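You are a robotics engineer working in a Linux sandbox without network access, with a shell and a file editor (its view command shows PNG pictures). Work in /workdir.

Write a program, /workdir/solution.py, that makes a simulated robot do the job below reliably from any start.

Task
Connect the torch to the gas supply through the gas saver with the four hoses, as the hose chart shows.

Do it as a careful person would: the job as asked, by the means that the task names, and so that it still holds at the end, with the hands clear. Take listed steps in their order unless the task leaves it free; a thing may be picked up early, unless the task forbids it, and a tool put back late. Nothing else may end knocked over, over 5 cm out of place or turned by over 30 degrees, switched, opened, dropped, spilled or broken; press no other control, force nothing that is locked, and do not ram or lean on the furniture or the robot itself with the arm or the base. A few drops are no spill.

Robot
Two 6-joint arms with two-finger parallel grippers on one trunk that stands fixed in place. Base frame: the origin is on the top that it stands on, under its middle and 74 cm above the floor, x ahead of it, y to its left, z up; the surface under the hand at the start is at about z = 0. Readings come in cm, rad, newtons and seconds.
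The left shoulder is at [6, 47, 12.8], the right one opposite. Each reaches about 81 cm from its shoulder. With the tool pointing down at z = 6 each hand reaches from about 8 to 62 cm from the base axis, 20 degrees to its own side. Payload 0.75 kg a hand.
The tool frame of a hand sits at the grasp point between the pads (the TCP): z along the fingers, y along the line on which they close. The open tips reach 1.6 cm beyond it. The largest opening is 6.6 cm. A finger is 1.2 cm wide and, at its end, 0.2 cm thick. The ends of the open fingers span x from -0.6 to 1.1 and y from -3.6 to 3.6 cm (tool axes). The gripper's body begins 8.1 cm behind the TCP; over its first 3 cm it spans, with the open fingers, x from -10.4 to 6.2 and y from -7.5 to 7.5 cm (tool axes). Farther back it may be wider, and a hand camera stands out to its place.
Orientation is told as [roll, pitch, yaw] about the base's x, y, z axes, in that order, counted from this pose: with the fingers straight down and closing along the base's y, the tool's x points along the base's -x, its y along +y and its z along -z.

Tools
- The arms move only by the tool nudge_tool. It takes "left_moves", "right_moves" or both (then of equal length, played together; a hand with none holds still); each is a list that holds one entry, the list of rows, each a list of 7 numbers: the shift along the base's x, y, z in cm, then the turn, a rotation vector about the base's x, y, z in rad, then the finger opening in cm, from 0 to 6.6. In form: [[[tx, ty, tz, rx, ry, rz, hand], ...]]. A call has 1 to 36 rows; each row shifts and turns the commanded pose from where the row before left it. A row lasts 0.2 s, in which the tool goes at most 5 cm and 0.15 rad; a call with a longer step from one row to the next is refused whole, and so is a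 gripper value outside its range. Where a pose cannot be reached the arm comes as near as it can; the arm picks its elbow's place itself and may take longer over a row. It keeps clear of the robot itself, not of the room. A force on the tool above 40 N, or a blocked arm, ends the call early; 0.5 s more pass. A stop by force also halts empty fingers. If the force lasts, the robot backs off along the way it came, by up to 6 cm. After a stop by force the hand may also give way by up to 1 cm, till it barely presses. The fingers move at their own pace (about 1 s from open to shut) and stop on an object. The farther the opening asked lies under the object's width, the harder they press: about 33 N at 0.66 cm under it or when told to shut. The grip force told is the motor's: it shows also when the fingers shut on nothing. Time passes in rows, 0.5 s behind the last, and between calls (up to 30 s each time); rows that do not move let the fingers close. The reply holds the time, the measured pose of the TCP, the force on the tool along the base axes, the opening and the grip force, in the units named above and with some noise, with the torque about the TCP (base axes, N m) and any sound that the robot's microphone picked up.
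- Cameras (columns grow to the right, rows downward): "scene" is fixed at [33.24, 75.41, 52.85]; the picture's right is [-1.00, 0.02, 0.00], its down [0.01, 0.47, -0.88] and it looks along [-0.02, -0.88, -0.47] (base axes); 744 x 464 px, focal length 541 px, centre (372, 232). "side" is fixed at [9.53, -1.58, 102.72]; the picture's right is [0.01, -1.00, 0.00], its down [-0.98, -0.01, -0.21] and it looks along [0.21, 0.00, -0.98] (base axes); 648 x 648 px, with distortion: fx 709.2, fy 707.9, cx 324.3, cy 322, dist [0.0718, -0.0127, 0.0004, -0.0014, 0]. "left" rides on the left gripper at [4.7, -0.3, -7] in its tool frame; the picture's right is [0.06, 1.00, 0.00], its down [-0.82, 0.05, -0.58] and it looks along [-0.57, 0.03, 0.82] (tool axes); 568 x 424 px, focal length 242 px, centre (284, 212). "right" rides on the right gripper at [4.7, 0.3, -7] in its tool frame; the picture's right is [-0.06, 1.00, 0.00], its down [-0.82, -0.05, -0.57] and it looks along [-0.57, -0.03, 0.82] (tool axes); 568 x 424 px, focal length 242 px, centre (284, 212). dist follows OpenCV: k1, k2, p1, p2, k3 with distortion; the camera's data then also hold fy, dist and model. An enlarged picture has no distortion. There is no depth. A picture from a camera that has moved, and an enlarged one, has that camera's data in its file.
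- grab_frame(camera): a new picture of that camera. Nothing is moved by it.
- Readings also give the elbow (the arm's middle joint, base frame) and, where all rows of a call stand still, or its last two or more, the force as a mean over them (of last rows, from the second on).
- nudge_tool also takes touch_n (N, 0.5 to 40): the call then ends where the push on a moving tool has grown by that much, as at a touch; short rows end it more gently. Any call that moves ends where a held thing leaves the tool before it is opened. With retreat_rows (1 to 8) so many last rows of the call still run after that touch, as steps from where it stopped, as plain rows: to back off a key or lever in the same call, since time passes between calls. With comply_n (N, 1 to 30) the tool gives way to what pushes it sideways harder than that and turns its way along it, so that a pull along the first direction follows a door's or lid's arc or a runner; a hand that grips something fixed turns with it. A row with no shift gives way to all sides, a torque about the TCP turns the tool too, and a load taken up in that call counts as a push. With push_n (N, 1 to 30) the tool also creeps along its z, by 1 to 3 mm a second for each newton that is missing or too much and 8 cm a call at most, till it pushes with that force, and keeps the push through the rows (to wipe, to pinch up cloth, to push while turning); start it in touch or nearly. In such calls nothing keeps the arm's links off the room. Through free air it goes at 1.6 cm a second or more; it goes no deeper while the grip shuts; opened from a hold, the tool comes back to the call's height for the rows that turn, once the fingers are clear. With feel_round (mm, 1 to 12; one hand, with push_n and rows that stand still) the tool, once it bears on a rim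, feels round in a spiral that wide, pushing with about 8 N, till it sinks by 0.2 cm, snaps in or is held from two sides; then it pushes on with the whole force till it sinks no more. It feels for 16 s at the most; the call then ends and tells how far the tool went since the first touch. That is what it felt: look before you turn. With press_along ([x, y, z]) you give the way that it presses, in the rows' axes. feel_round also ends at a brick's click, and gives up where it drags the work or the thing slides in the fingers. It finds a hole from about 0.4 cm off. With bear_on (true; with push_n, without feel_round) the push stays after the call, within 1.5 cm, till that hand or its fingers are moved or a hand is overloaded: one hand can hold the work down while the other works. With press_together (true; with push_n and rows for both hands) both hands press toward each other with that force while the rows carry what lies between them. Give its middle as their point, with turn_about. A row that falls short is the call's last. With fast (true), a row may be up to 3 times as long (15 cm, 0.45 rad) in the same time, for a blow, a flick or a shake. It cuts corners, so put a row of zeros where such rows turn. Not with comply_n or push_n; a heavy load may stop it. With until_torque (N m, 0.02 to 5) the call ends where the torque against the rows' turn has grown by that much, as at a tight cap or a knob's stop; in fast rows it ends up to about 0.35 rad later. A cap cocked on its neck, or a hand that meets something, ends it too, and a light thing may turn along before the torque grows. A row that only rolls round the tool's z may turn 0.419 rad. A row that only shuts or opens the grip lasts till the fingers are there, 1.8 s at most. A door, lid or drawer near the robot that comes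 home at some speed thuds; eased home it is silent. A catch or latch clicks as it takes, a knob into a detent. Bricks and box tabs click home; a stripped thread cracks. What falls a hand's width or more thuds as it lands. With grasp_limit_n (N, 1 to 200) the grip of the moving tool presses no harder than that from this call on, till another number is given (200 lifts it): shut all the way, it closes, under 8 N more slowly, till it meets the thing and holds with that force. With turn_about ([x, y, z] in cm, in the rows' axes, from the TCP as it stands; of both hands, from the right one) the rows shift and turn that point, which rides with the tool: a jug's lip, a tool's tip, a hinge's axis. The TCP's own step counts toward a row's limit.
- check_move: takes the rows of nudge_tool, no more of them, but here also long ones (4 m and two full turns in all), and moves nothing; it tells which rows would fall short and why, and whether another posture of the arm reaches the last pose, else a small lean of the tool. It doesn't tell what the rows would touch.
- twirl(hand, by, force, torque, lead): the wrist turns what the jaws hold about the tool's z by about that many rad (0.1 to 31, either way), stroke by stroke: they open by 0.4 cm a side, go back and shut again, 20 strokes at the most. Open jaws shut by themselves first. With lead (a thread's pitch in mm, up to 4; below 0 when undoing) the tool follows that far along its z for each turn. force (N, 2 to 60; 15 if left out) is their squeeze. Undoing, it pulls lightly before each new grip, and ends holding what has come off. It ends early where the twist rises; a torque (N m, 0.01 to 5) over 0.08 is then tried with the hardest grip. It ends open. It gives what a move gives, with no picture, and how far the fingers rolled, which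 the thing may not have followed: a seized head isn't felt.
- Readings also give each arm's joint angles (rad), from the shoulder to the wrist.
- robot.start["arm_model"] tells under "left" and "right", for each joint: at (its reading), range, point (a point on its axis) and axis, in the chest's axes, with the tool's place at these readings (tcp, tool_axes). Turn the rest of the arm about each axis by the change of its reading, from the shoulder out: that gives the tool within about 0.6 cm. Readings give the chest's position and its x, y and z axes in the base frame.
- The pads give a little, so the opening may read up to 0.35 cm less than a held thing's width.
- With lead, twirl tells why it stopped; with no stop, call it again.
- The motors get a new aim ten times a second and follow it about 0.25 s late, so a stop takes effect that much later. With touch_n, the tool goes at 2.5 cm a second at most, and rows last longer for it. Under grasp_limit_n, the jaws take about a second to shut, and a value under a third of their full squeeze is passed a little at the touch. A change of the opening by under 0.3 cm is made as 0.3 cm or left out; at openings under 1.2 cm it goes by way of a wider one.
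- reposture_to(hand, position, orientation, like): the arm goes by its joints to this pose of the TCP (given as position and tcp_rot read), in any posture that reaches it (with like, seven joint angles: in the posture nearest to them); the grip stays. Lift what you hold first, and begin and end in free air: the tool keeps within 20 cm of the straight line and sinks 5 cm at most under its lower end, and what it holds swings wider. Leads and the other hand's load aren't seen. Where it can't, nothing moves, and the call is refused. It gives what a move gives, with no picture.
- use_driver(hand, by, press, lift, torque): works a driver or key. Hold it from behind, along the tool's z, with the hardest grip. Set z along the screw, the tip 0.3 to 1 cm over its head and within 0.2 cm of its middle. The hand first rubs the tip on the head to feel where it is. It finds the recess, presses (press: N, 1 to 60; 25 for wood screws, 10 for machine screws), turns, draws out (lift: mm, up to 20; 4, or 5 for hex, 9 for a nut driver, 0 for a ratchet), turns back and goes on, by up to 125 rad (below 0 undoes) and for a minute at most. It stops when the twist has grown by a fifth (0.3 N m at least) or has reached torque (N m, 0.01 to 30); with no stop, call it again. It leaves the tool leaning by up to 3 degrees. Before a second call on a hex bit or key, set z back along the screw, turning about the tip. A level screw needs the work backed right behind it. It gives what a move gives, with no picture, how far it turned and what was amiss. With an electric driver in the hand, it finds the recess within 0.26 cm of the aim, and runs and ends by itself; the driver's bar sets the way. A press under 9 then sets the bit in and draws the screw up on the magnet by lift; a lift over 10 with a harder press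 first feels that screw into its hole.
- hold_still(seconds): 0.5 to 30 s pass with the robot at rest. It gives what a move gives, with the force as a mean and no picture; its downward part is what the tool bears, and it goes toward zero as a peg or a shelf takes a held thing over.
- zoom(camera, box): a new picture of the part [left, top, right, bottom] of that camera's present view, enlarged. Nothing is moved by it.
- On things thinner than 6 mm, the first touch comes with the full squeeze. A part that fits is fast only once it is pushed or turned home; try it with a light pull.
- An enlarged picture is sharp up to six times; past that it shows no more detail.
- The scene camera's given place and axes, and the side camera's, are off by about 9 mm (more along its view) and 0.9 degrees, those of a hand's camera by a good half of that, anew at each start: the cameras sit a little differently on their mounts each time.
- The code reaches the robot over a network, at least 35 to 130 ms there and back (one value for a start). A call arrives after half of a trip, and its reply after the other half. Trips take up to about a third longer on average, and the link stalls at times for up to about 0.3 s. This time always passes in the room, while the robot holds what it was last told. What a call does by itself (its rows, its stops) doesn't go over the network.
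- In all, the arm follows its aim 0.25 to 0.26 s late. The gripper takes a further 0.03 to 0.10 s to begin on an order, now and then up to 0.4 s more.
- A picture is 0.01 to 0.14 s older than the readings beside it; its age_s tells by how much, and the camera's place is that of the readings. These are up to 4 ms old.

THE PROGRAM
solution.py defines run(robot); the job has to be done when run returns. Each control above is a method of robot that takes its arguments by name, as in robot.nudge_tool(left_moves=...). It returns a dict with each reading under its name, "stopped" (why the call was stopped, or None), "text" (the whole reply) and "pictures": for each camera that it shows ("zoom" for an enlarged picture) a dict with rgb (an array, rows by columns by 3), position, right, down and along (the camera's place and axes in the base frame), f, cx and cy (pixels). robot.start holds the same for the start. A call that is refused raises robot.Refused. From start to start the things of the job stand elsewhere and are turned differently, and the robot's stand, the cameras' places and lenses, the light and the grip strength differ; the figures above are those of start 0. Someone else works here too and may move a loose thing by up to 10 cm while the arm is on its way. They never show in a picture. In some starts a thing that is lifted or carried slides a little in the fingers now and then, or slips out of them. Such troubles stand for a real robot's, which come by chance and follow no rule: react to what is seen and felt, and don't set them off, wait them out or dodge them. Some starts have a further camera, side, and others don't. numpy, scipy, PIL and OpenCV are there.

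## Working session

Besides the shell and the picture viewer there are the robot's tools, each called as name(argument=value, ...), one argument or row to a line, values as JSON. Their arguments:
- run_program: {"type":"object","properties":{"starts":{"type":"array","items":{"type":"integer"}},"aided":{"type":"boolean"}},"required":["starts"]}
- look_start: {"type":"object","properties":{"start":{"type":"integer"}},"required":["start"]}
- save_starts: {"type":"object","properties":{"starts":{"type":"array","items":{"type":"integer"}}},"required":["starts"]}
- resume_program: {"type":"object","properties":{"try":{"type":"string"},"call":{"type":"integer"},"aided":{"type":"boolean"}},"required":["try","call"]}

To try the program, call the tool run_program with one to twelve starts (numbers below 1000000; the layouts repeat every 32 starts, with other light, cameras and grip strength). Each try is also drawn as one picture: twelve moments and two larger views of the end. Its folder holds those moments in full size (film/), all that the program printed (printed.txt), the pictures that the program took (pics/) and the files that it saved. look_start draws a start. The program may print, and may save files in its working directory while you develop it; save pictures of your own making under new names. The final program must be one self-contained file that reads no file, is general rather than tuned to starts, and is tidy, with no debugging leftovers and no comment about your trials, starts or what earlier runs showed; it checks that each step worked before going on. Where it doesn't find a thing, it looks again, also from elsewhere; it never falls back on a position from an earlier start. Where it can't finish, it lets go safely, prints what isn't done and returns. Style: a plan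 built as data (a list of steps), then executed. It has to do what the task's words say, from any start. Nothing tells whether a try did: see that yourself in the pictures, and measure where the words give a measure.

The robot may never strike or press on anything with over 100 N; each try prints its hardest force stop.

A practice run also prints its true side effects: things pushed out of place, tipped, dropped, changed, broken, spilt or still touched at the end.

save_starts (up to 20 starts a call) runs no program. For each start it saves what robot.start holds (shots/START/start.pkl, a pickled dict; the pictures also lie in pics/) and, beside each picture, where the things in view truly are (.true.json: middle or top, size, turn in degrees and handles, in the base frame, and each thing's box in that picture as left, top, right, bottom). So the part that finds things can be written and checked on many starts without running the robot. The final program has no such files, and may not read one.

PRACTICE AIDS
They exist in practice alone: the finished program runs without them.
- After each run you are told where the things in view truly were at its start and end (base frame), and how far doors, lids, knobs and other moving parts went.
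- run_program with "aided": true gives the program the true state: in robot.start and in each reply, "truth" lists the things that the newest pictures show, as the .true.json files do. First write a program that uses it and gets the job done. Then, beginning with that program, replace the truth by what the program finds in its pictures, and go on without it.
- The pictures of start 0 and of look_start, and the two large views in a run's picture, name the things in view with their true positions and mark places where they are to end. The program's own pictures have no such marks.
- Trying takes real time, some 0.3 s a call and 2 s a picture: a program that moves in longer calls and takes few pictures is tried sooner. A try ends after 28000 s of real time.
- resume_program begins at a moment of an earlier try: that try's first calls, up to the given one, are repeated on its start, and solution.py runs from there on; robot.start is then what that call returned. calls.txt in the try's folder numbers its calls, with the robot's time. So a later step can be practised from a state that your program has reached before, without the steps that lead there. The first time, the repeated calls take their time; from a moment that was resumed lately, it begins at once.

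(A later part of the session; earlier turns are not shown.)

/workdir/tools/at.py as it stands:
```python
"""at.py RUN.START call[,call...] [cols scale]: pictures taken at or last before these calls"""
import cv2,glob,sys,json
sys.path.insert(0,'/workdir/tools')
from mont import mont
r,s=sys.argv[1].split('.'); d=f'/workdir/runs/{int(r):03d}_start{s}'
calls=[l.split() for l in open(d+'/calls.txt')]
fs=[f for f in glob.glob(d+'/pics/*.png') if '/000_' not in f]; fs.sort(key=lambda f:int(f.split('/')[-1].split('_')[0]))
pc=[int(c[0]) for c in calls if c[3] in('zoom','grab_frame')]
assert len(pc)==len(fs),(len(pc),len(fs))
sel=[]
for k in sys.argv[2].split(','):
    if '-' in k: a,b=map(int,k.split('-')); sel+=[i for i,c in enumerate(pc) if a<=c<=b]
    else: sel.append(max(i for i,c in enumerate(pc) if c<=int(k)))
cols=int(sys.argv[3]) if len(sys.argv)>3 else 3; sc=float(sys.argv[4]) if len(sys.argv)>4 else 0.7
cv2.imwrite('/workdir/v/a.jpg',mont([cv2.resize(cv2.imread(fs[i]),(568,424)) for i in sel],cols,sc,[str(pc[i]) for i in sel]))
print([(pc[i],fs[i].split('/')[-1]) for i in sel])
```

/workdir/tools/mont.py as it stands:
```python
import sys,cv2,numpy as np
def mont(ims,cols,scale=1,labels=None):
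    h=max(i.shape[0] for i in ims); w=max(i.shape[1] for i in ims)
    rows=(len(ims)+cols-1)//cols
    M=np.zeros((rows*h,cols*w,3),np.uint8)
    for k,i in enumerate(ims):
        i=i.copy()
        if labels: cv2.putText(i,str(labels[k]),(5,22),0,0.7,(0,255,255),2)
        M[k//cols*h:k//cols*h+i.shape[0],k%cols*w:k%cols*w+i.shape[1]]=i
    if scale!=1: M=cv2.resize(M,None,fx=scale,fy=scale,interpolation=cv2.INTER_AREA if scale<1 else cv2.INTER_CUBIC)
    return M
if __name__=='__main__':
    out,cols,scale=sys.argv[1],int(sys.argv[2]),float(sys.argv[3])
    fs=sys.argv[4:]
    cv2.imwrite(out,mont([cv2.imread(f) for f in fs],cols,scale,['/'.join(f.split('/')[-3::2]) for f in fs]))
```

run_program(
  starts=[16008,17000,18015,19007,19971,20972,21954,22948,23941,24946,25941,26938],
)

```text
start 16008: the program ran to its end; ended at 968 s after 669 calls; force stops 0; side effects: none; picture: runs/030_start16008/film.png
truly, at the start (base frame, cm): blue hose middle [24.8, 19.7, 0.7]; blue hose plug middle [40.0, 30.3, 0.9], turned -98.0 degrees; blue hose plug middle [34.1, 3.5, 0.9], turned -106.0 degrees; red hose middle [22.7, 15.5, 0.8]; red hose plug middle [30.5, 24.5, 0.9], turned -76.0 degrees; red hose plug middle [32.9, 10.8, 0.9], turned -74.0 degrees; blue hose middle [22.7, -23.8, 0.5]; blue hose plug middle [32.6, -8.9, 0.9], turned -79.0 degrees; blue hose plug middle [37.4, -34.0, 0.9], turned -79.0 degrees; red hose middle [29.5, -16.3, 1.3]; red hose plug middle [40.0, -9.8, 0.9], turned -100.0 degrees; red hose plug middle [37.5, -24.1, 0.9], turned -100.0 degrees; hose chart middle [61.2, -7.5, 14.8], turned -89.0 degrees
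truly, at the end (base frame, cm): blue hose middle [31.1, 13.7, 3.4]; blue hose plug middle [42.3, 29.5, 4.5], turned -90.0 degrees; blue hose plug middle [42.3, 3.0, 4.5], turned -90.0 degrees; red hose middle [33.0, 16.4, 3.4]; red hose plug middle [42.3, 23.5, 4.5], turned -89.0 degrees; red hose plug middle [42.3, 9.1, 4.5], turned -91.0 degrees; blue hose middle [30.0, -19.8, 2.3]; blue hose plug middle [42.3, -7.0, 4.5], turned -89.0 degrees; blue hose plug middle [42.3, -32.5, 4.5], turned -90.0 degrees; red hose middle [33.1, -21.1, 4.7]; red hose plug middle [42.3, -13.0, 4.5], turned -90.0 degrees; red hose plug middle [42.3, -27.5, 4.5], turned -90.0 degrees; scrap tray middle [28.0, 49.0, 1.5], turned -90.0 degrees; hose chart middle [61.2, -7.5, 14.8], turned -89.0 degrees
Could not yet plug a hose into the blue socket of the supply: its plug had to be drawn clear first.
Could not yet plug a hose into the red socket of the gas saver IN: the red plug is not where it was seen.
Could not yet plug a hose into the red socket of the gas saver IN: its plug had to be drawn clear first.
Could not yet plug a hose into the red socket of the gas saver IN: its plug had to be drawn clear first.
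The four hoses are connected and all plugs are latched.

start 17000: the program ran to its end; ended at 1052 s after 729 calls; force stops 0; side effects: none; picture: runs/030_start17000/film.png
truly, at the start (base frame, cm): blue hose middle [24.8, 19.7, 0.7]; blue hose plug middle [40.0, 30.3, 0.9], turned -98.0 degrees; blue hose plug middle [34.1, 3.5, 0.9], turned -106.0 degrees; red hose middle [22.7, 15.5, 0.8]; red hose plug middle [30.5, 24.5, 0.9], turned -76.0 degrees; red hose plug middle [32.9, 10.8, 0.9], turned -74.0 degrees; blue hose middle [22.7, -23.8, 0.5]; blue hose plug middle [32.6, -8.9, 0.9], turned -79.0 degrees; blue hose plug middle [37.4, -34.0, 0.9], turned -79.0 degrees; red hose middle [29.5, -16.3, 1.3]; red hose plug middle [40.0, -9.8, 0.9], turned -100.0 degrees; red hose plug middle [37.5, -24.1, 0.9], turned -100.0 degrees; hose chart middle [61.2, -7.5, 14.8], turned -89.0 degrees; scrap tray middle [28.0, 49.0, 1.5], turned -90.0 degrees
truly, at the end (base frame, cm): blue hose middle [26.3, 32.4, 4.0]; blue hose plug middle [42.3, 29.5, 4.5], turned -90.0 degrees; blue hose plug middle [31.3, 27.7, 1.4], turned 12.0 degrees; red hose middle [33.0, 16.4, 3.7]; red hose plug middle [42.3, 23.5, 4.5], turned -90.0 degrees; red hose plug middle [42.3, 9.0, 4.5], turned -90.0 degrees; blue hose middle [30.0, -19.8, 2.3]; blue hose plug middle [42.3, -7.0, 4.5], turned -90.0 degrees; blue hose plug middle [42.3, -32.5, 4.5], turned -90.0 degrees; red hose middle [33.1, -21.1, 4.6]; red hose plug middle [42.3, -13.0, 4.5], turned -90.0 degrees; red hose plug middle [42.3, -27.5, 4.5], turned -90.0 degrees; scrap tray middle [28.0, 49.0, 1.5], turned -90.0 degrees; hose chart middle [61.2, -7.5, 14.8], turned -89.0 degrees
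Could not yet plug a hose into the blue socket of the supply: its plug had to be drawn clear first.
Could not yet plug a hose into the blue socket of the gas saver IN: its plug had to be drawn clear first.
Could not yet plug a hose into the blue socket of the gas saver IN: its plug had to be drawn clear first.
Could not yet plug a hose into the blue socket of the gas saver IN: the blue hose does not lie free where it was seen.
Could not yet plug a hose into the blue socket of the gas saver IN: its plug had to be drawn clear first.
Could not yet plug a hose into the blue socket of the gas saver IN: the blue hose does not lie free where it was seen.
Could not yet plug a hose into the blue socket of the gas saver IN: the blue hose does not lie free where it was seen.
Could not yet plug a hose into the blue socket of the gas saver IN: the blue hose does not lie free where it was seen.
Could not yet plug a hose into the blue socket of the gas saver IN: the blue hose does not lie free where it was seen.
Could not yet plug a hose into the blue socket of the gas saver IN: the blue hose does not lie free where it was seen.
Not done: plug a hose into the blue socket of the gas saver IN; see a hose run from the blue socket of the supply to the blue socket of the gas saver IN.

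start 18015: the program ran to its end; ended at 768 s after 534 calls; force stops 0; side effects: none; picture: runs/030_start18015/film.png
truly, at the start (base frame, cm): blue hose middle [28.4, 10.0, 0.9]; blue hose plug middle [40.9, 24.2, 0.9], turned -82.0 degrees; blue hose plug middle [41.0, -2.2, 0.9], turned -85.0 degrees; red hose middle [26.4, 6.2, 0.5]; red hose plug middle [32.1, 16.3, 0.9], turned -67.0 degrees; red hose plug middle [37.6, 3.9, 0.9], turned -62.0 degrees; blue hose middle [30.5, -23.4, 0.5]; blue hose plug middle [44.8, -12.6, 0.9], turned -99.0 degrees; blue hose plug middle [40.9, -37.8, 0.9], turned -98.0 degrees; red hose middle [25.0, -23.3, 1.3]; red hose plug middle [35.0, -17.9, 0.9], turned -99.0 degrees; red hose plug middle [33.7, -30.5, 0.9], turned -90.0 degrees; hose chart middle [66.7, -4.2, 14.8], turned -91.0 degrees
truly, at the end (base frame, cm): blue hose middle [35.0, 11.2, 2.2]; blue hose plug middle [47.3, 24.5, 4.5], turned -90.0 degrees; blue hose plug middle [47.3, -2.0, 4.5], turned -89.0 degrees; red hose middle [38.1, 11.1, 3.6]; red hose plug middle [47.3, 18.5, 4.5], turned -90.0 degrees; red hose plug middle [47.3, 4.0, 4.5], turned -89.0 degrees; blue hose middle [35.0, -24.7, 2.3]; blue hose plug middle [47.2, -12.0, 4.5], turned -89.0 degrees; blue hose plug middle [47.3, -37.5, 4.5], turned -90.0 degrees; red hose middle [38.1, -25.3, 3.6]; red hose plug middle [47.2, -18.0, 4.5], turned -89.0 degrees; red hose plug middle [47.3, -32.5, 4.5], turned -90.0 degrees; scrap tray middle [33.0, 44.0, 1.5], turned -90.0 degrees; brown diaphragm middle [41.0, 55.0, 0.9], turned -90.0 degrees
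The four hoses are connected and all plugs are latched.

start 19007: the program ran to its end; ended at 782 s after 531 calls; force stops 0; side effects: none; picture: runs/030_start19007/film.png
truly, at the start (base frame, cm): blue hose middle [28.4, 10.0, 0.9]; blue hose plug middle [40.9, 24.2, 0.9], turned -82.0 degrees; blue hose plug middle [41.0, -2.2, 0.9], turned -85.0 degrees; red hose middle [26.5, 6.2, 0.5]; red hose plug middle [32.2, 16.3, 0.9], turned -67.0 degrees; red hose plug middle [37.6, 3.9, 0.9], turned -62.0 degrees; blue hose middle [30.5, -23.4, 0.5]; blue hose plug middle [44.8, -12.7, 0.9], turned -99.0 degrees; blue hose plug middle [40.9, -37.8, 0.9], turned -98.0 degrees; red hose middle [25.0, -23.3, 1.3]; red hose plug middle [35.0, -17.9, 0.9], turned -99.0 degrees; red hose plug middle [33.7, -30.5, 0.9], turned -90.0 degrees; hose chart middle [66.7, -4.2, 14.8], turned -91.0 degrees; scrap tray middle [33.0, 44.0, 1.5], turned -90.0 degrees
truly, at the end (base frame, cm): blue hose middle [35.0, 11.3, 2.2]; blue hose plug middle [47.3, 24.5, 4.5], turned -90.0 degrees; blue hose plug middle [47.3, -2.0, 4.5], turned -90.0 degrees; red hose middle [38.1, 11.3, 3.6]; red hose plug middle [47.3, 18.5, 4.5], turned -90.0 degrees; red hose plug middle [47.3, 4.0, 4.5], turned -90.0 degrees; blue hose middle [35.0, -24.8, 2.3]; blue hose plug middle [47.3, -12.0, 4.5], turned -89.0 degrees; blue hose plug middle [47.3, -37.5, 4.5], turned -90.0 degrees; red hose middle [38.1, -25.3, 3.7]; red hose plug middle [47.3, -18.0, 4.5], turned -90.0 degrees; red hose plug middle [47.3, -32.5, 4.5], turned -90.0 degrees; scrap tray middle [33.0, 44.0, 1.5], turned -90.0 degrees; brown diaphragm middle [41.0, 55.0, 0.9], turned -90.0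 degrees
The four hoses are connected and all plugs are latched.

start 19971: the program ran to its end; ended at 1031 s after 689 calls; force stops 0; side effects: none; picture: runs/030_start19971/film.png
truly, at the start (base frame, cm): blue hose middle [20.3, 10.5, 0.7]; blue hose plug middle [30.4, 26.2, 0.9], turned -76.0 degrees; blue hose plug middle [34.8, -0.2, 0.9], turned -78.0 degrees; red hose middle [30.3, 19.4, 0.5]; red hose plug middle [40.0, 27.5, 0.9], turned -94.0 degrees; red hose plug middle [39.0, 13.0, 0.9], turned -94.0 degrees; blue hose middle [27.3, -4.5, 0.5]; blue hose plug middle [42.4, 5.1, 0.9], turned -103.0 degrees; blue hose plug middle [36.6, -19.7, 0.9], turned -103.0 degrees; red hose middle [38.6, -25.6, 0.5]; red hose plug middle [49.9, -20.3, 0.9], turned -108.0 degrees; red hose plug middle [45.5, -34.1, 0.9], turned -108.0 degrees; hose chart middle [65.8, -0.3, 14.8], turned -93.0 degrees
truly, at the end (base frame, cm): blue hose middle [35.0, 16.3, 2.3]; blue hose plug middle [47.3, 29.5, 4.5], turned -90.0 degrees; blue hose plug middle [47.3, 3.0, 4.5], turned -91.0 degrees; red hose middle [38.2, 14.9, 3.7]; red hose plug middle [47.3, 23.5, 4.5], turned -91.0 degrees; red hose plug middle [47.3, 9.0, 4.5], turned -90.0 degrees; blue hose middle [35.0, -19.8, 2.3]; blue hose plug middle [47.3, -7.0, 4.5], turned -89.0 degrees; blue hose plug middle [47.3, -32.5, 4.5], turned -90.0 degrees; red hose middle [38.1, -21.6, 3.8]; red hose plug middle [47.3, -13.0, 4.5], turned -89.0 degrees; red hose plug middle [47.3, -27.5, 4.5], turned -90.0 degrees; scrap tray middle [33.0, 49.0, 1.5], turned -90.0 degrees; brown diaphragm middle [41.0, 60.0, 0.9], turned -90.0 degrees
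Could not yet plug a hose into the blue socket of the gas saver OUT: its plug had to be drawn clear first.
Could not yet plug a hose into the red socket of the gas saver OUT: its plug had to be drawn clear first.
Could not yet plug a hose into the blue socket of the torch: its plug had to be drawn clear first.
Could not yet plug a hose into the blue socket of the gas saver OUT: its plug had to be drawn clear first.
The four hoses are connected and all plugs are latched.

start 20972: the program ran to its end; ended at 927 s after 612 calls; force stops 0; side effects: none; picture: runs/030_start20972/film.png
truly, at the start (base frame, cm): blue hose middle [20.8, 18.6, 0.6]; blue hose plug middle [36.1, 28.1, 0.9], turned -107.0 degrees; blue hose plug middle [28.9, 1.0, 1.0], turned -116.0 degrees; red hose middle [30.4, 9.6, 0.9]; red hose plug middle [40.3, 15.5, 0.9], turned -95.0 degrees; red hose plug middle [39.0, 1.0, 0.9], turned -95.0 degrees; blue hose middle [24.9, -6.7, 0.6]; blue hose plug middle [38.1, 5.1, 0.9], turned -96.0 degrees; blue hose plug middle [36.4, -21.7, 1.0], turned -102.0 degrees; red hose middle [34.9, -22.2, 0.5]; red hose plug middle [46.5, -20.4, 0.9], turned -119.0 degrees; red hose plug middle [39.4, -33.0, 0.9], turned -120.0 degrees; hose chart middle [62.1, -3.5, 14.8], turned -89.0 degrees; scrap tray middle [28.0, 49.0, 1.5], turned -90.0 degrees
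truly, at the end (base frame, cm): blue hose middle [30.0, 16.3, 2.3]; blue hose plug middle [42.3, 29.5, 4.5], turned -90.0 degrees; blue hose plug middle [42.3, 3.1, 4.5], turned -91.0 degrees; red hose middle [33.0, 16.8, 4.2]; red hose plug middle [42.3, 23.5, 4.5], turned -90.0 degrees; red hose plug middle [42.3, 9.0, 4.5], turned -90.0 degrees; blue hose middle [30.1, -19.8, 2.2]; blue hose plug middle [42.3, -7.0, 4.5], turned -90.0 degrees; blue hose plug middle [42.3, -32.5, 4.5], turned -90.0 degrees; red hose middle [33.1, -20.2, 3.6]; red hose plug middle [42.3, -13.0, 4.5], turned -89.0 degrees; red hose plug middle [42.3, -27.5, 4.5], turned -90.0 degrees; scrap tray middle [28.0, 49.0, 1.5], turned -90.0 degrees; brown diaphragm middle [36.0, 60.0, 0.9], turned -90.0 degrees; new diaphragm middle [19.0, 60.0, 0.9], turned -90.0 degrees
Could not yet plug a hose into the red socket of the gas saver OUT: its plug had to be drawn clear first.
Could not yet plug a hose into the red socket of the torch: its plug had to be drawn clear first.
The four hoses are connected and all plugs are latched.

start 21954: the program ran to its end; ended at 1128 s after 766 calls; force stops 0; side effects: none; picture: runs/030_start21954/film.png
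truly, at the start (base frame, cm): blue hose middle [22.6, 16.0, 0.5]; blue hose plug middle [36.0, 28.5, 0.9], turned -94.0 degrees; blue hose plug middle [34.2, 2.0, 0.9], turned -93.0 degrees; red hose middle [20.1, 15.6, 1.1]; red hose plug middle [26.9, 24.7, 0.9], turned -73.0 degrees; red hose plug middle [30.5, 14.2, 0.9], turned -57.0 degrees; blue hose middle [17.3, -22.3, 0.7]; blue hose plug middle [28.0, -7.5, 0.9], turned -78.0 degrees; blue hose plug middle [31.3, -32.8, 0.9], turned -80.0 degrees; red hose middle [20.2, -12.2, 0.5]; red hose plug middle [28.6, -4.2, 0.9], turned -84.0 degrees; red hose plug middle [30.3, -17.9, 0.9], turned -81.0 degrees; hose chart middle [55.2, -2.1, 14.8], turned -92.0 degrees
truly, at the end (base frame, cm): blue hose middle [25.0, 16.3, 2.3]; blue hose plug middle [37.3, 29.5, 4.5], turned -90.0 degrees; blue hose plug middle [37.3, 3.0, 4.5], turned -90.0 degrees; red hose middle [28.1, 16.2, 3.6]; red hose plug middle [37.3, 23.5, 4.5], turned -90.0 degrees; red hose plug middle [37.2, 9.0, 4.5], turned -90.0 degrees; blue hose middle [25.0, -19.9, 2.3]; blue hose plug middle [37.3, -7.0, 4.5], turned -89.0 degrees; blue hose plug middle [37.3, -32.5, 4.5], turned -90.0 degrees; red hose middle [28.1, -19.9, 3.4]; red hose plug middle [37.3, -13.0, 4.5], turned -91.0 degrees; red hose plug middle [37.3, -27.4, 4.5], turned -91.0 degrees; scrap tray middle [23.0, 49.0, 1.5], turned -90.0 degrees; brown diaphragm middle [31.0, 60.0, 0.9], turned -90.0 degrees; hose chart middle [55.2, -2.1, 14.8], turned -92.0 degrees; new diaphragm middle [14.0, 60.0, 0.9], turned -90.0 degrees
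Could not yet plug a hose into the red socket of the supply: its plug had to be drawn clear first.
Could not yet plug a hose into the blue socket of the supply: its plug had to be drawn clear first.
Could not yet plug a hose into the blue socket of the gas saver OUT: the blue plug is not where it was seen.
Could not yet plug a hose into the blue socket of the gas saver OUT: its plug had to be drawn clear first.
Could not yet plug a hose into the blue socket of the gas saver OUT: its plug had to be drawn clear first.
Could not yet plug a hose into the blue socket of the gas saver OUT: its plug had to be drawn clear first.
Could not yet plug a hose into the blue socket of the gas saver OUT: its plug had to be drawn clear first.
The four hoses are connected and all plugs are latched.

start 22948: the program ran to its end; ended at 823 s after 570 calls; force stops 0; side effects: none; picture: runs/030_start22948/film.png
truly, at the start (base frame, cm): blue hose middle [19.1, 20.9, 0.7]; blue hose plug middle [30.0, 35.1, 0.9], turned -85.0 degrees; blue hose plug middle [33.3, 9.1, 0.9], turned -86.0 degrees; red hose middle [28.2, 9.7, 0.5]; red hose plug middle [37.1, 17.3, 0.9], turned -87.0 degrees; red hose plug middle [37.8, 2.8, 0.9], turned -88.0 degrees; blue hose middle [24.5, -11.4, 0.5]; blue hose plug middle [40.1, -2.1, 0.9], turned -101.0 degrees; blue hose plug middle [33.4, -26.3, 0.9], turned -102.0 degrees; red hose middle [24.3, -10.7, 0.5]; red hose plug middle [35.4, -8.0, 0.9], turned -117.0 degrees; red hose plug middle [30.0, -21.5, 0.9], turned -118.0 degrees; hose chart middle [62.5, 4.3, 14.8], turned -91.0 degrees
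truly, at the end (base frame, cm): blue hose middle [30.0, 21.3, 2.3]; blue hose plug middle [42.3, 34.5, 4.5], turned -90.0 degrees; blue hose plug middle [42.3, 8.0, 4.5], turned -90.0 degrees; red hose middle [33.1, 21.3, 3.6]; red hose plug middle [42.3, 28.5, 4.5], turned -90.0 degrees; red hose plug middle [42.2, 14.0, 4.5], turned -90.0 degrees; blue hose middle [30.1, -14.6, 2.3]; blue hose plug middle [42.3, -2.0, 4.5], turned -90.0 degrees; blue hose plug middle [42.3, -27.5, 4.5], turned -90.0 degrees; red hose middle [33.1, -15.3, 3.7]; red hose plug middle [42.3, -8.0, 4.5], turned -89.0 degrees; red hose plug middle [42.3, -22.5, 4.5], turned -90.0 degrees; scrap tray middle [28.0, 54.0, 1.5], turned -90.0 degrees
The four hoses are connected and all plugs are latched.

start 23941: the program ran to its end; ended at 900 s after 618 calls; force stops 0; side effects: none; picture: runs/030_start23941/film.png
truly, at the start (base frame, cm): blue hose middle [22.0, 11.8, 0.5]; blue hose plug middle [32.9, 26.4, 0.9], turned -83.0 degrees; blue hose plug middle [36.0, 0.1, 0.9], turned -83.0 degrees; red hose middle [32.0, 11.5, 0.5]; red hose plug middle [38.6, 21.2, 0.9], turned -72.0 degrees; red hose plug middle [43.1, 7.4, 0.9], turned -72.0 degrees; blue hose middle [27.6, -16.1, 0.7]; blue hose plug middle [41.2, -6.9, 0.9], turned -107.0 degrees; blue hose plug middle [38.8, -29.8, 0.9], turned -97.0 degrees; red hose middle [34.1, -29.1, 0.5]; red hose plug middle [39.8, -18.7, 0.9], turned -65.0 degrees; red hose plug middle [45.3, -31.9, 0.9], turned -66.0 degrees; hose chart middle [65.6, -0.5, 14.8], turned -92.0 degrees
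truly, at the end (base frame, cm): blue hose middle [35.0, 16.2, 2.3]; blue hose plug middle [47.3, 29.5, 4.5], turned -90.0 degrees; blue hose plug middle [47.3, 3.0, 4.5], turned -90.0 degrees; red hose middle [38.1, 16.2, 3.7]; red hose plug middle [47.3, 23.5, 4.5], turned -90.0 degrees; red hose plug middle [47.3, 9.0, 4.5], turned -90.0 degrees; blue hose middle [35.0, -19.8, 2.2]; blue hose plug middle [47.3, -7.0, 4.5], turned -90.0 degrees; blue hose plug middle [47.3, -32.5, 4.5], turned -89.0 degrees; red hose middle [38.1, -20.3, 3.7]; red hose plug middle [47.3, -13.0, 4.5], turned -90.0 degrees; red hose plug middle [47.3, -27.5, 4.5], turned -89.0 degrees; scrap tray middle [33.0, 49.0, 1.5], turned -90.0 degrees; new diaphragm middle [24.0, 60.0, 0.9], turned -90.0 degrees; brown diaphragm middle [41.0, 60.0, 0.9], turned -90.0 degrees
Could not yet plug a hose into the blue socket of the torch: its plug had to be drawn clear first.
Could not yet plug a hose into the red socket of the torch: its plug had to be drawn clear first.
The four hoses are connected and all plugs are latched.

start 24946: the program ran to its end; ended at 869 s after 609 calls; force stops 0; side effects: none; picture: runs/030_start24946/film.png
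truly, at the start (base frame, cm): blue hose middle [27.6, 20.0, 0.5]; blue hose plug middle [44.0, 28.1, 0.9], turned -110.0 degrees; blue hose plug middle [34.8, 3.2, 0.9], turned -110.0 degrees; red hose middle [33.6, 12.3, 0.5]; red hose plug middle [39.9, 22.3, 0.9], turned -70.0 degrees; red hose plug middle [44.8, 8.6, 0.9], turned -70.0 degrees; blue hose middle [24.0, -18.7, 0.7]; blue hose plug middle [38.5, -8.5, 1.0], turned -99.0 degrees; blue hose plug middle [34.5, -32.9, 0.9], turned -98.0 degrees; red hose middle [34.2, -12.7, 0.5]; red hose plug middle [40.5, -2.8, 0.9], turned -71.0 degrees; red hose plug middle [45.3, -16.5, 0.9], turned -71.0 degrees; hose chart middle [65.3, -2.4, 14.8], turned -85.0 degrees
truly, at the end (base frame, cm): blue hose middle [35.0, 16.2, 2.3]; blue hose plug middle [47.3, 29.5, 4.5], turned -90.0 degrees; blue hose plug middle [47.3, 3.0, 4.5], turned -91.0 degrees; red hose middle [38.0, 16.2, 3.8]; red hose plug middle [47.3, 23.5, 4.5], turned -90.0 degrees; red hose plug middle [47.3, 9.0, 4.5], turned -90.0 degrees; blue hose middle [35.0, -19.8, 2.2]; blue hose plug middle [47.3, -7.0, 4.5], turned -90.0 degrees; blue hose plug middle [47.3, -32.5, 4.5], turned -90.0 degrees; red hose middle [38.1, -20.3, 3.6]; red hose plug middle [47.3, -13.0, 4.5], turned -90.0 degrees; red hose plug middle [47.3, -27.5, 4.5], turned -90.0 degrees; scrap tray middle [33.0, 49.0, 1.5], turned -90.0 degrees; brown diaphragm middle [41.0, 60.0, 0.9], turned -90.0 degrees
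Could not yet plug a hose into the blue socket of the supply: its plug had to be drawn clear first.
Could not yet plug a hose into the red socket of the gas saver OUT: its plug had to be drawn clear first.
The four hoses are connected and all plugs are latched.

start 25941: the program ran to its end; ended at 864 s after 599 calls; force stops 0; side effects: none; picture: runs/030_start25941/film.png
truly, at the start (base frame, cm): blue hose middle [30.1, 23.3, 0.7]; blue hose plug middle [42.6, 35.2, 0.9], turned -94.0 degrees; blue hose plug middle [43.3, 10.9, 0.9], turned -90.0 degrees; red hose middle [36.4, 11.0, 0.5]; red hose plug middle [46.4, 16.7, 0.9], turned -101.0 degrees; red hose plug middle [44.7, 2.2, 0.9], turned -101.0 degrees; blue hose middle [25.8, -17.4, 0.5]; blue hose plug middle [37.1, -3.6, 0.9], turned -85.0 degrees; blue hose plug middle [39.4, -29.0, 0.9], turned -85.0 degrees; red hose middle [31.6, -18.5, 0.5]; red hose plug middle [39.9, -10.2, 0.9], turned -83.0 degrees; red hose plug middle [41.6, -24.6, 0.9], turned -83.0 degrees; hose chart middle [65.9, 6.6, 14.8], turned -90.0 degrees
truly, at the end (base frame, cm): blue hose middle [35.0, 21.3, 2.3]; blue hose plug middle [47.3, 34.5, 4.5], turned -90.0 degrees; blue hose plug middle [47.3, 8.0, 4.5], turned -90.0 degrees; red hose middle [38.1, 21.3, 3.6]; red hose plug middle [47.3, 28.5, 4.5], turned -90.0 degrees; red hose plug middle [47.3, 14.0, 4.5], turned -90.0 degrees; blue hose middle [35.0, -14.7, 2.3]; blue hose plug middle [47.3, -2.0, 4.5], turned -89.0 degrees; blue hose plug middle [47.3, -27.5, 4.5], turned -90.0 degrees; red hose middle [38.0, -15.4, 3.8]; red hose plug middle [47.3, -8.0, 4.5], turned -90.0 degrees; red hose plug middle [47.3, -22.5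, 4.5], turned -90.0 degrees; scrap tray middle [33.0, 54.0, 1.5], turned -90.0 degrees
Could not yet plug a hose into the red socket of the gas saver IN: its plug had to be drawn clear first.
The four hoses are connected and all plugs are latched.

start 26938: the program ran to its end; ended at 993 s after 664 calls; force stops 0; side effects: none; picture: runs/030_start26938/film.png
truly, at the start (base frame, cm): blue hose middle [22.0, 18.9, 0.5]; blue hose plug middle [34.7, 32.1, 0.9], turned -90.0 degrees; blue hose plug middle [34.5, 5.6, 0.9], turned -90.0 degrees; red hose middle [30.9, 19.9, 0.5]; red hose plug middle [40.7, 26.3, 0.9], turned -95.0 degrees; red hose plug middle [39.5, 11.9, 0.9], turned -95.0 degrees; blue hose middle [22.7, -18.6, 0.7]; blue hose plug middle [32.2, -2.5, 1.0], turned -72.0 degrees; blue hose plug middle [37.1, -28.1, 0.9], turned -73.0 degrees; red hose middle [29.1, -8.1, 0.5]; red hose plug middle [37.8, -0.2, 0.9], turned -86.0 degrees; red hose plug middle [38.8, -14.7, 0.9], turned -86.0 degrees; hose chart middle [60.7, 7.4, 14.8], turned -94.0 degrees
truly, at the end (base frame, cm): blue hose middle [30.0, 21.2, 2.3]; blue hose plug middle [42.2, 34.5, 4.5], turned -90.0 degrees; blue hose plug middle [42.3, 8.0, 4.5], turned -90.0 degrees; red hose middle [33.1, 21.2, 3.6]; red hose plug middle [42.3, 28.5, 4.5], turned -90.0 degrees; red hose plug middle [42.3, 14.0, 4.5], turned -90.0 degrees; blue hose middle [30.1, -14.8, 2.2]; blue hose plug middle [42.3, -2.0, 4.5], turned -90.0 degrees; blue hose plug middle [42.3, -27.5, 4.5], turned -90.0 degrees; red hose middle [33.1, -15.3, 3.7]; red hose plug middle [42.3, -8.0, 4.5], turned -90.0 degrees; red hose plug middle [42.3, -22.5, 4.5], turned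 -90.0 degrees; scrap tray middle [28.0, 54.0, 1.5], turned -90.0 degrees; hose chart middle [60.7, 7.4, 14.8], turned -94.0 degrees
Could not yet plug a hose into the red socket of the supply: its plug had to be drawn clear first.
Could not yet plug a hose into the blue socket of the gas saver OUT: its plug had to be drawn clear first.
Could not yet plug a hose into the red socket of the gas saver OUT: its plug had to be drawn clear first.
The four hoses are connected and all plugs are latched.
```

```bash
cd /workdir && cp solution.py final_v2.py && python - <<'E'
L=[l.split() for l in open('runs/030_start17000/calls.txt')]
print(' '.join(f"{c[0]}{c[3][0]}" for c in L if 80<=int(c[0]) and c[3]!='nudge_tool'))
E
```

```text
80z 84g 86g 88g 91g 93g 95g 98z 100z 102z 106z 109z 111z 113z 117z 119z 121z 123z 126z 129z 135z 139g 141g 143g 146g 148g 150g 153z 155z 157z 161z 164z 166z 168z 170z 172z 174z 177z 180z 186z 190g 192g 194g 197g 199g 201g 204z 206z 208z 214z 217z 219z 221z 223z 225z 227z 230z 233z 239z 243g 245g 247g 250g 252g 254g 257z 259z 261z 265z 268z 270z 272z 274z 276z 278z 281z 284z 290z 294g 296g 298g 301g 303g 305g 308z 310z 312z 316z 319z 321z 323z 326z 328z 330z 333z 336z 342z 346g 348g 350g 353g 355g 357g 360z 362z 372g 374g 376g 379g 381g 383g 386z 388z 390z 394z 397z 399z 401z 403z 405z 407z 410z 413z 419z 423g 425g 427g 430g 432g 434g 437z 439z 441z 446z 449z 451z 453z 456z 458z 460z 463z 466z 472z 476g 478g 480g 483g 485g 487g 490g 492g 494g 497g 499g 501g 504g 506g 508g 511g 513g 515g 518z 520z 530g 532g 534g 537g 539g 541g 544z 548z 550z 560g 562g 564g 567g 569g 571g 574z 578g 580g 582g 585g 587g 589g 592z 594z 604g 606g 608g 611g 613g 615g 618z 622g 624g 626g 629g 631g 633g 636z 640g 642g 644g 647g 649g 651g 654z 658g 660g 662g 665g 667g 669g 672z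 676g 678g 680g 683g 685g 687g 690z 694g 696g 698g 701g 703g 705g 708z 711z 714z 718z 721z 724z 727z
```

View /workdir/runs/030_start17000/film.png

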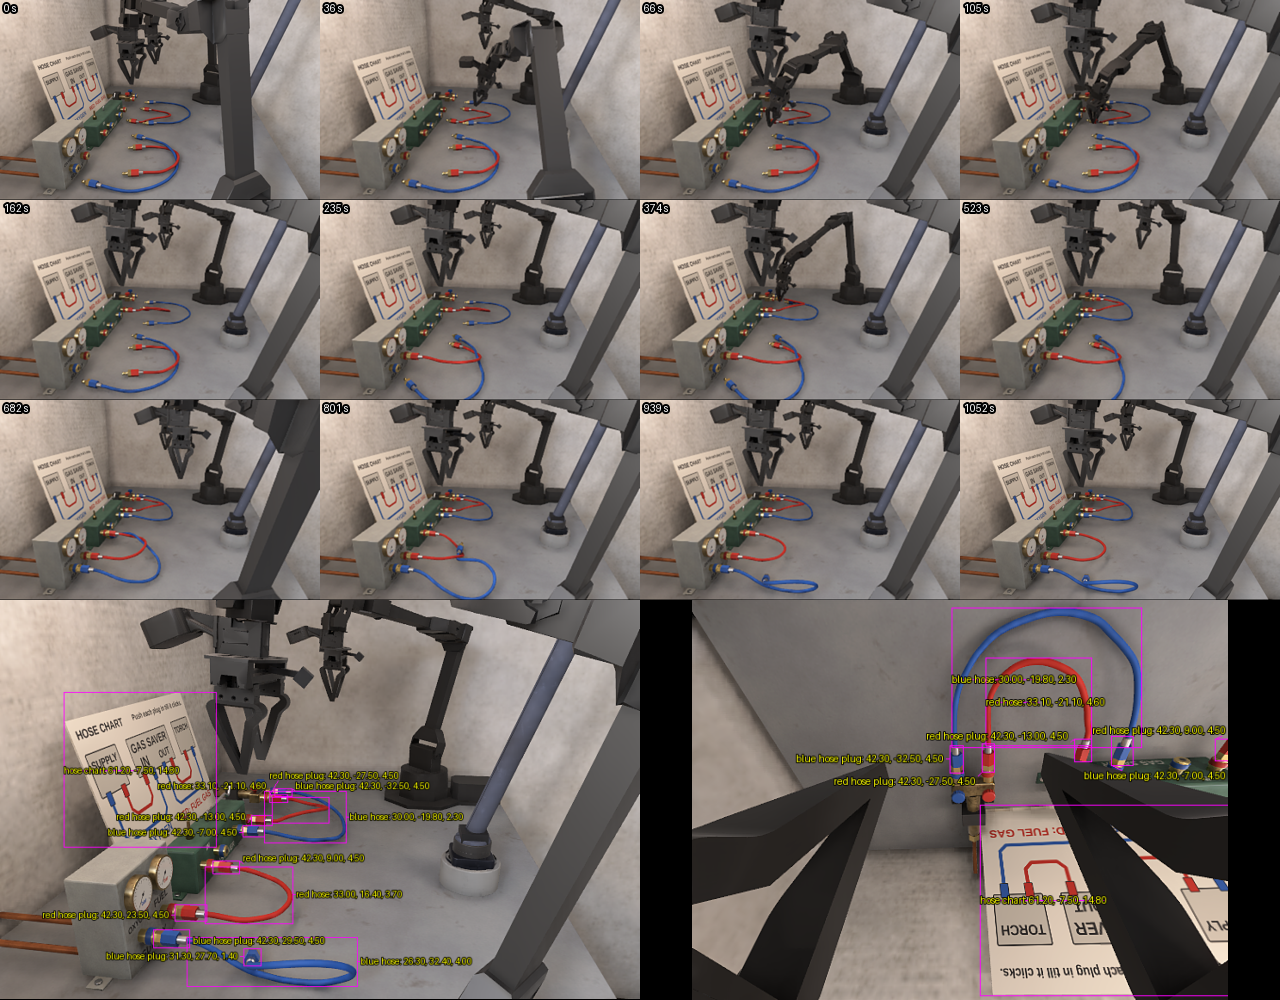

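```bash
cd /workdir && python tools/at.py 30.17000 478,485,518,520,532,544,548,550,562,574,580,592,594,606,618,636,654,672,690,696 5 0.6
```

```text
[(478, '526_left.png'), (485, '533_right.png'), (518, '568_zoom.png'), (520, '570_zoom.png'), (532, '582_left.png'), (544, '595_zoom.png'), (548, '599_zoom.png'), (550, '601_zoom.png'), (562, '613_left.png'), (574, '626_zoom.png'), (580, '632_left.png'), (592, '644_zoom.png'), (594, '647_zoom.png'), (606, '659_left.png'), (618, '671_zoom.png'), (636, '690_zoom.png'), (654, '709_zoom.png'), (672, '727_zoom.png'), (690, '746_zoom.png'), (696, '752_left.png')]
```

View /workdir/v/a.jpg

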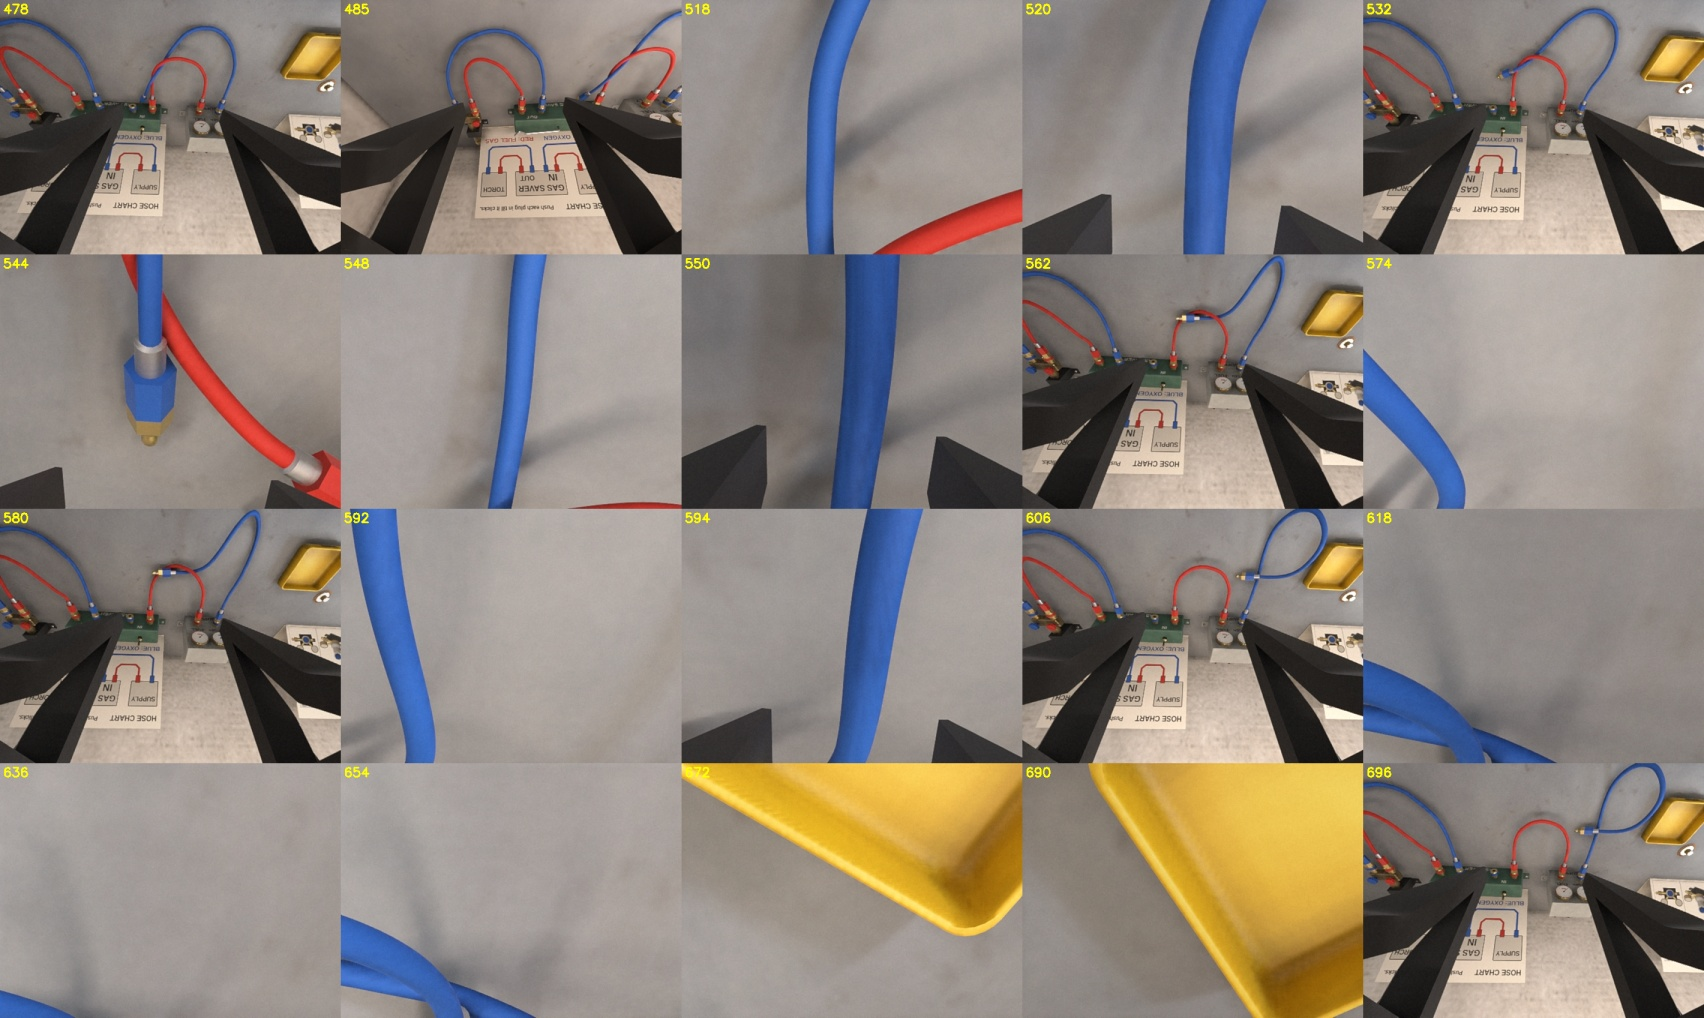

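```bash
cd /workdir && python - <<'E'
L=[l.split() for l in open('runs/030_start21954/calls.txt')]
print(' '.join(f"{c[0]}{c[3][0]}" for c in L if 500<=int(c[0]) and c[3]!='nudge_tool'))
E
sed -n 1,60p tools/replay.py
```

```text
504z 508g 510g 512g 515g 517g 519g 522g 524g 526g 529g 531g 533g 536z 540g 542g 544g 547g 549g 551g 554g 556g 558g 561g 563g 565g 568z 572z 574z 584g 586g 588g 591g 593g 595g 598z 602z 604z 614g 616g 618g 621g 623g 625g 628z 632z 634z 644g 646g 648g 651g 653g 655g 658z 662z 664z 674g 676g 678g 681g 683g 685g 688z 690z 692z 698z 701z 703z 705z 708z 710z 712z 715z 718z 724z 728g 730g 732g 735g 737g 739g 742z 745z 748z 751z 755z 758z 761z 764z
"""Replays surveys from saved pictures. load(run, start, nth) -> Bench with ends (views kept in bench.views)."""
import sys,pickle,os,re,glob,json
os.chdir('/tmp'); sys.path.insert(0,'/workdir')
import solution as S
from solution import *
from PIL import Image
LATEST={}
for d in sorted(glob.glob('/workdir/runs/0[12]*_start*')):
    r,s=re.findall(r'(\d+)_start(\d+)',d)[0]
    if int(r)>=19: LATEST[int(s)%32]=(int(r),int(s))
def nums(t): return np.array(list(map(float,t.split())))
def surveys(r,s):
    txt=open(f'/workdir/runs/{r:03d}_start{s}/notes.txt').read()
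    return sorted({int(k) for k in re.findall(r'\[(\d+)\]    hose (?:red|blue)',txt)})
def pic(f):
    p=json.load(open(f[:-4]+'.json')); p['rgb']=np.array(Image.open(f).convert('RGB')); return p
def load(r,s,call=None,run_survey=True):
    d=f'/workdir/runs/{r:03d}_start{s}'
    txt=open(d+'/notes.txt').read(); call=call or surveys(r,s)[0]
    class R: start=pickle.load(open('/workdir/shots/8/start.pkl','rb'))
    b=Bench([Hand(R,n) for n in('left','right')]); H={h.name:h for h in b.hands}
    calls=[l.split() for l in open(d+'/calls.txt')]
    fs=[f for f in glob.glob(d+'/pics/*.png') if '/000_' not in f]; fs.sort(key=lambda f:int(f.split('/')[-1].split('_')[0]))
    pc=[int(c[0]) for c in calls if c[3] in('zoom','grab_frame')]
    for n,v in re.findall(r'(left|right) fingers \[(.*?)\]',txt): H[n].lens=H[n].mount.shifted(-nums(v))
    for h,v in zip(b.hands,re.findall(r'askew \[(.*?)\]',txt)): h.askew=Pose(R=turn(np.radians(nums(v))))
    for n,c,p,v in re.findall(r'\] (left|right) the (red|blue) socket of the (.*?) \[(.*?)\]',txt): b.sockets[p,c].poses[H[n]]=Pose(nums(v))
    for h in b.hands: h.wall=max(h.wall,max(h.side*k.poses[h].p[1] for k in b.sockets.values() if h in k.poses)+WALL_BEYOND_ROW)
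    b.reconcile()
    for k,c,p in re.findall(r'\[(\d+)\] RESULT the (red|blue) socket of the (.*?) (?:True|False)',txt):
        if int(k)<call: b.sockets[p,c].state='home'
    b.views={}
    for h in b.hands:
        own=[i for i,c in enumerate(pc) if fs[i].endswith(h.name+'.png')]
        h.balance=130/np.median(pic(fs[own[0]])['rgb'][:140].reshape(-1,3),0)
        views=[]
        for i in [i for i in own if pc[i]<=call][-3:]:
            p=pic(fs[i]); views.append(View(p,eye_of(p).shifted(h.offset)@h.mount.inverse()@h.askew@h.lens,h.balance))
        b.views[h.name]=views
        h.travel=lambda *a,**k:None; h.park=lambda:None; h.look=partial(next,itertools.cycle(views))
    if run_survey: b.survey()
    for h in b.hands: del h.travel,h.park,h.look
    return b
def draw(b,label='',k=6):
    im=np.full((42*k+20,90*k,3),235,np.uint8)
    def px(p): return (int((45-p[1])*k),int((52-p[0])*k+10))
    C={'red':(40,40,220),'blue':(220,110,30)}
    for s in b.sockets.values(): cv2.circle(im,px(s.pose().p+X),k,C[s.colour],1)
    for e in b.ends:
        cv2.polylines(im,[np.array([px(p) for p in e.path])],False,C[e.colour],2,cv2.LINE_AA)
        cv2.line(im,px(e.pose.out(-1*X)),px(e.pose.out(2.5*X)),C[e.colour],2 if e.hidden else k+2)
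    for e in b.ends:
        for o in b.ends[::2]:
            if o not in (e,e.other):
                for q in e.dips(o):
                    cv2.line(im,px(e.path[max(q-1,0)]),px(e.path[min(q+1,len(e.path)-1)]),(0,200,0),3)
    cv2.putText(im,label,(4,im.shape[0]-8),0,0.7,(0,0,0),2); return im
if __name__=='__main__':
    out={}
    for L in sys.argv[2:]:
```

```bash
cd /workdir && python tools/at.py 30.21954 504,517,536,549,568,572,574,593,598,602,604,623,628,632,653,658,662,683,688,692 5 0.6
```

```text
[(504, '554_zoom.png'), (517, '568_right.png'), (536, '587_zoom.png'), (549, '601_right.png'), (568, '620_zoom.png'), (572, '624_zoom.png'), (574, '626_zoom.png'), (593, '646_right.png'), (598, '651_zoom.png'), (602, '655_zoom.png'), (604, '658_zoom.png'), (623, '677_right.png'), (628, '682_zoom.png'), (632, '687_zoom.png'), (653, '708_right.png'), (658, '713_zoom.png'), (662, '718_zoom.png'), (683, '739_right.png'), (688, '744_zoom.png'), (692, '748_zoom.png')]
```

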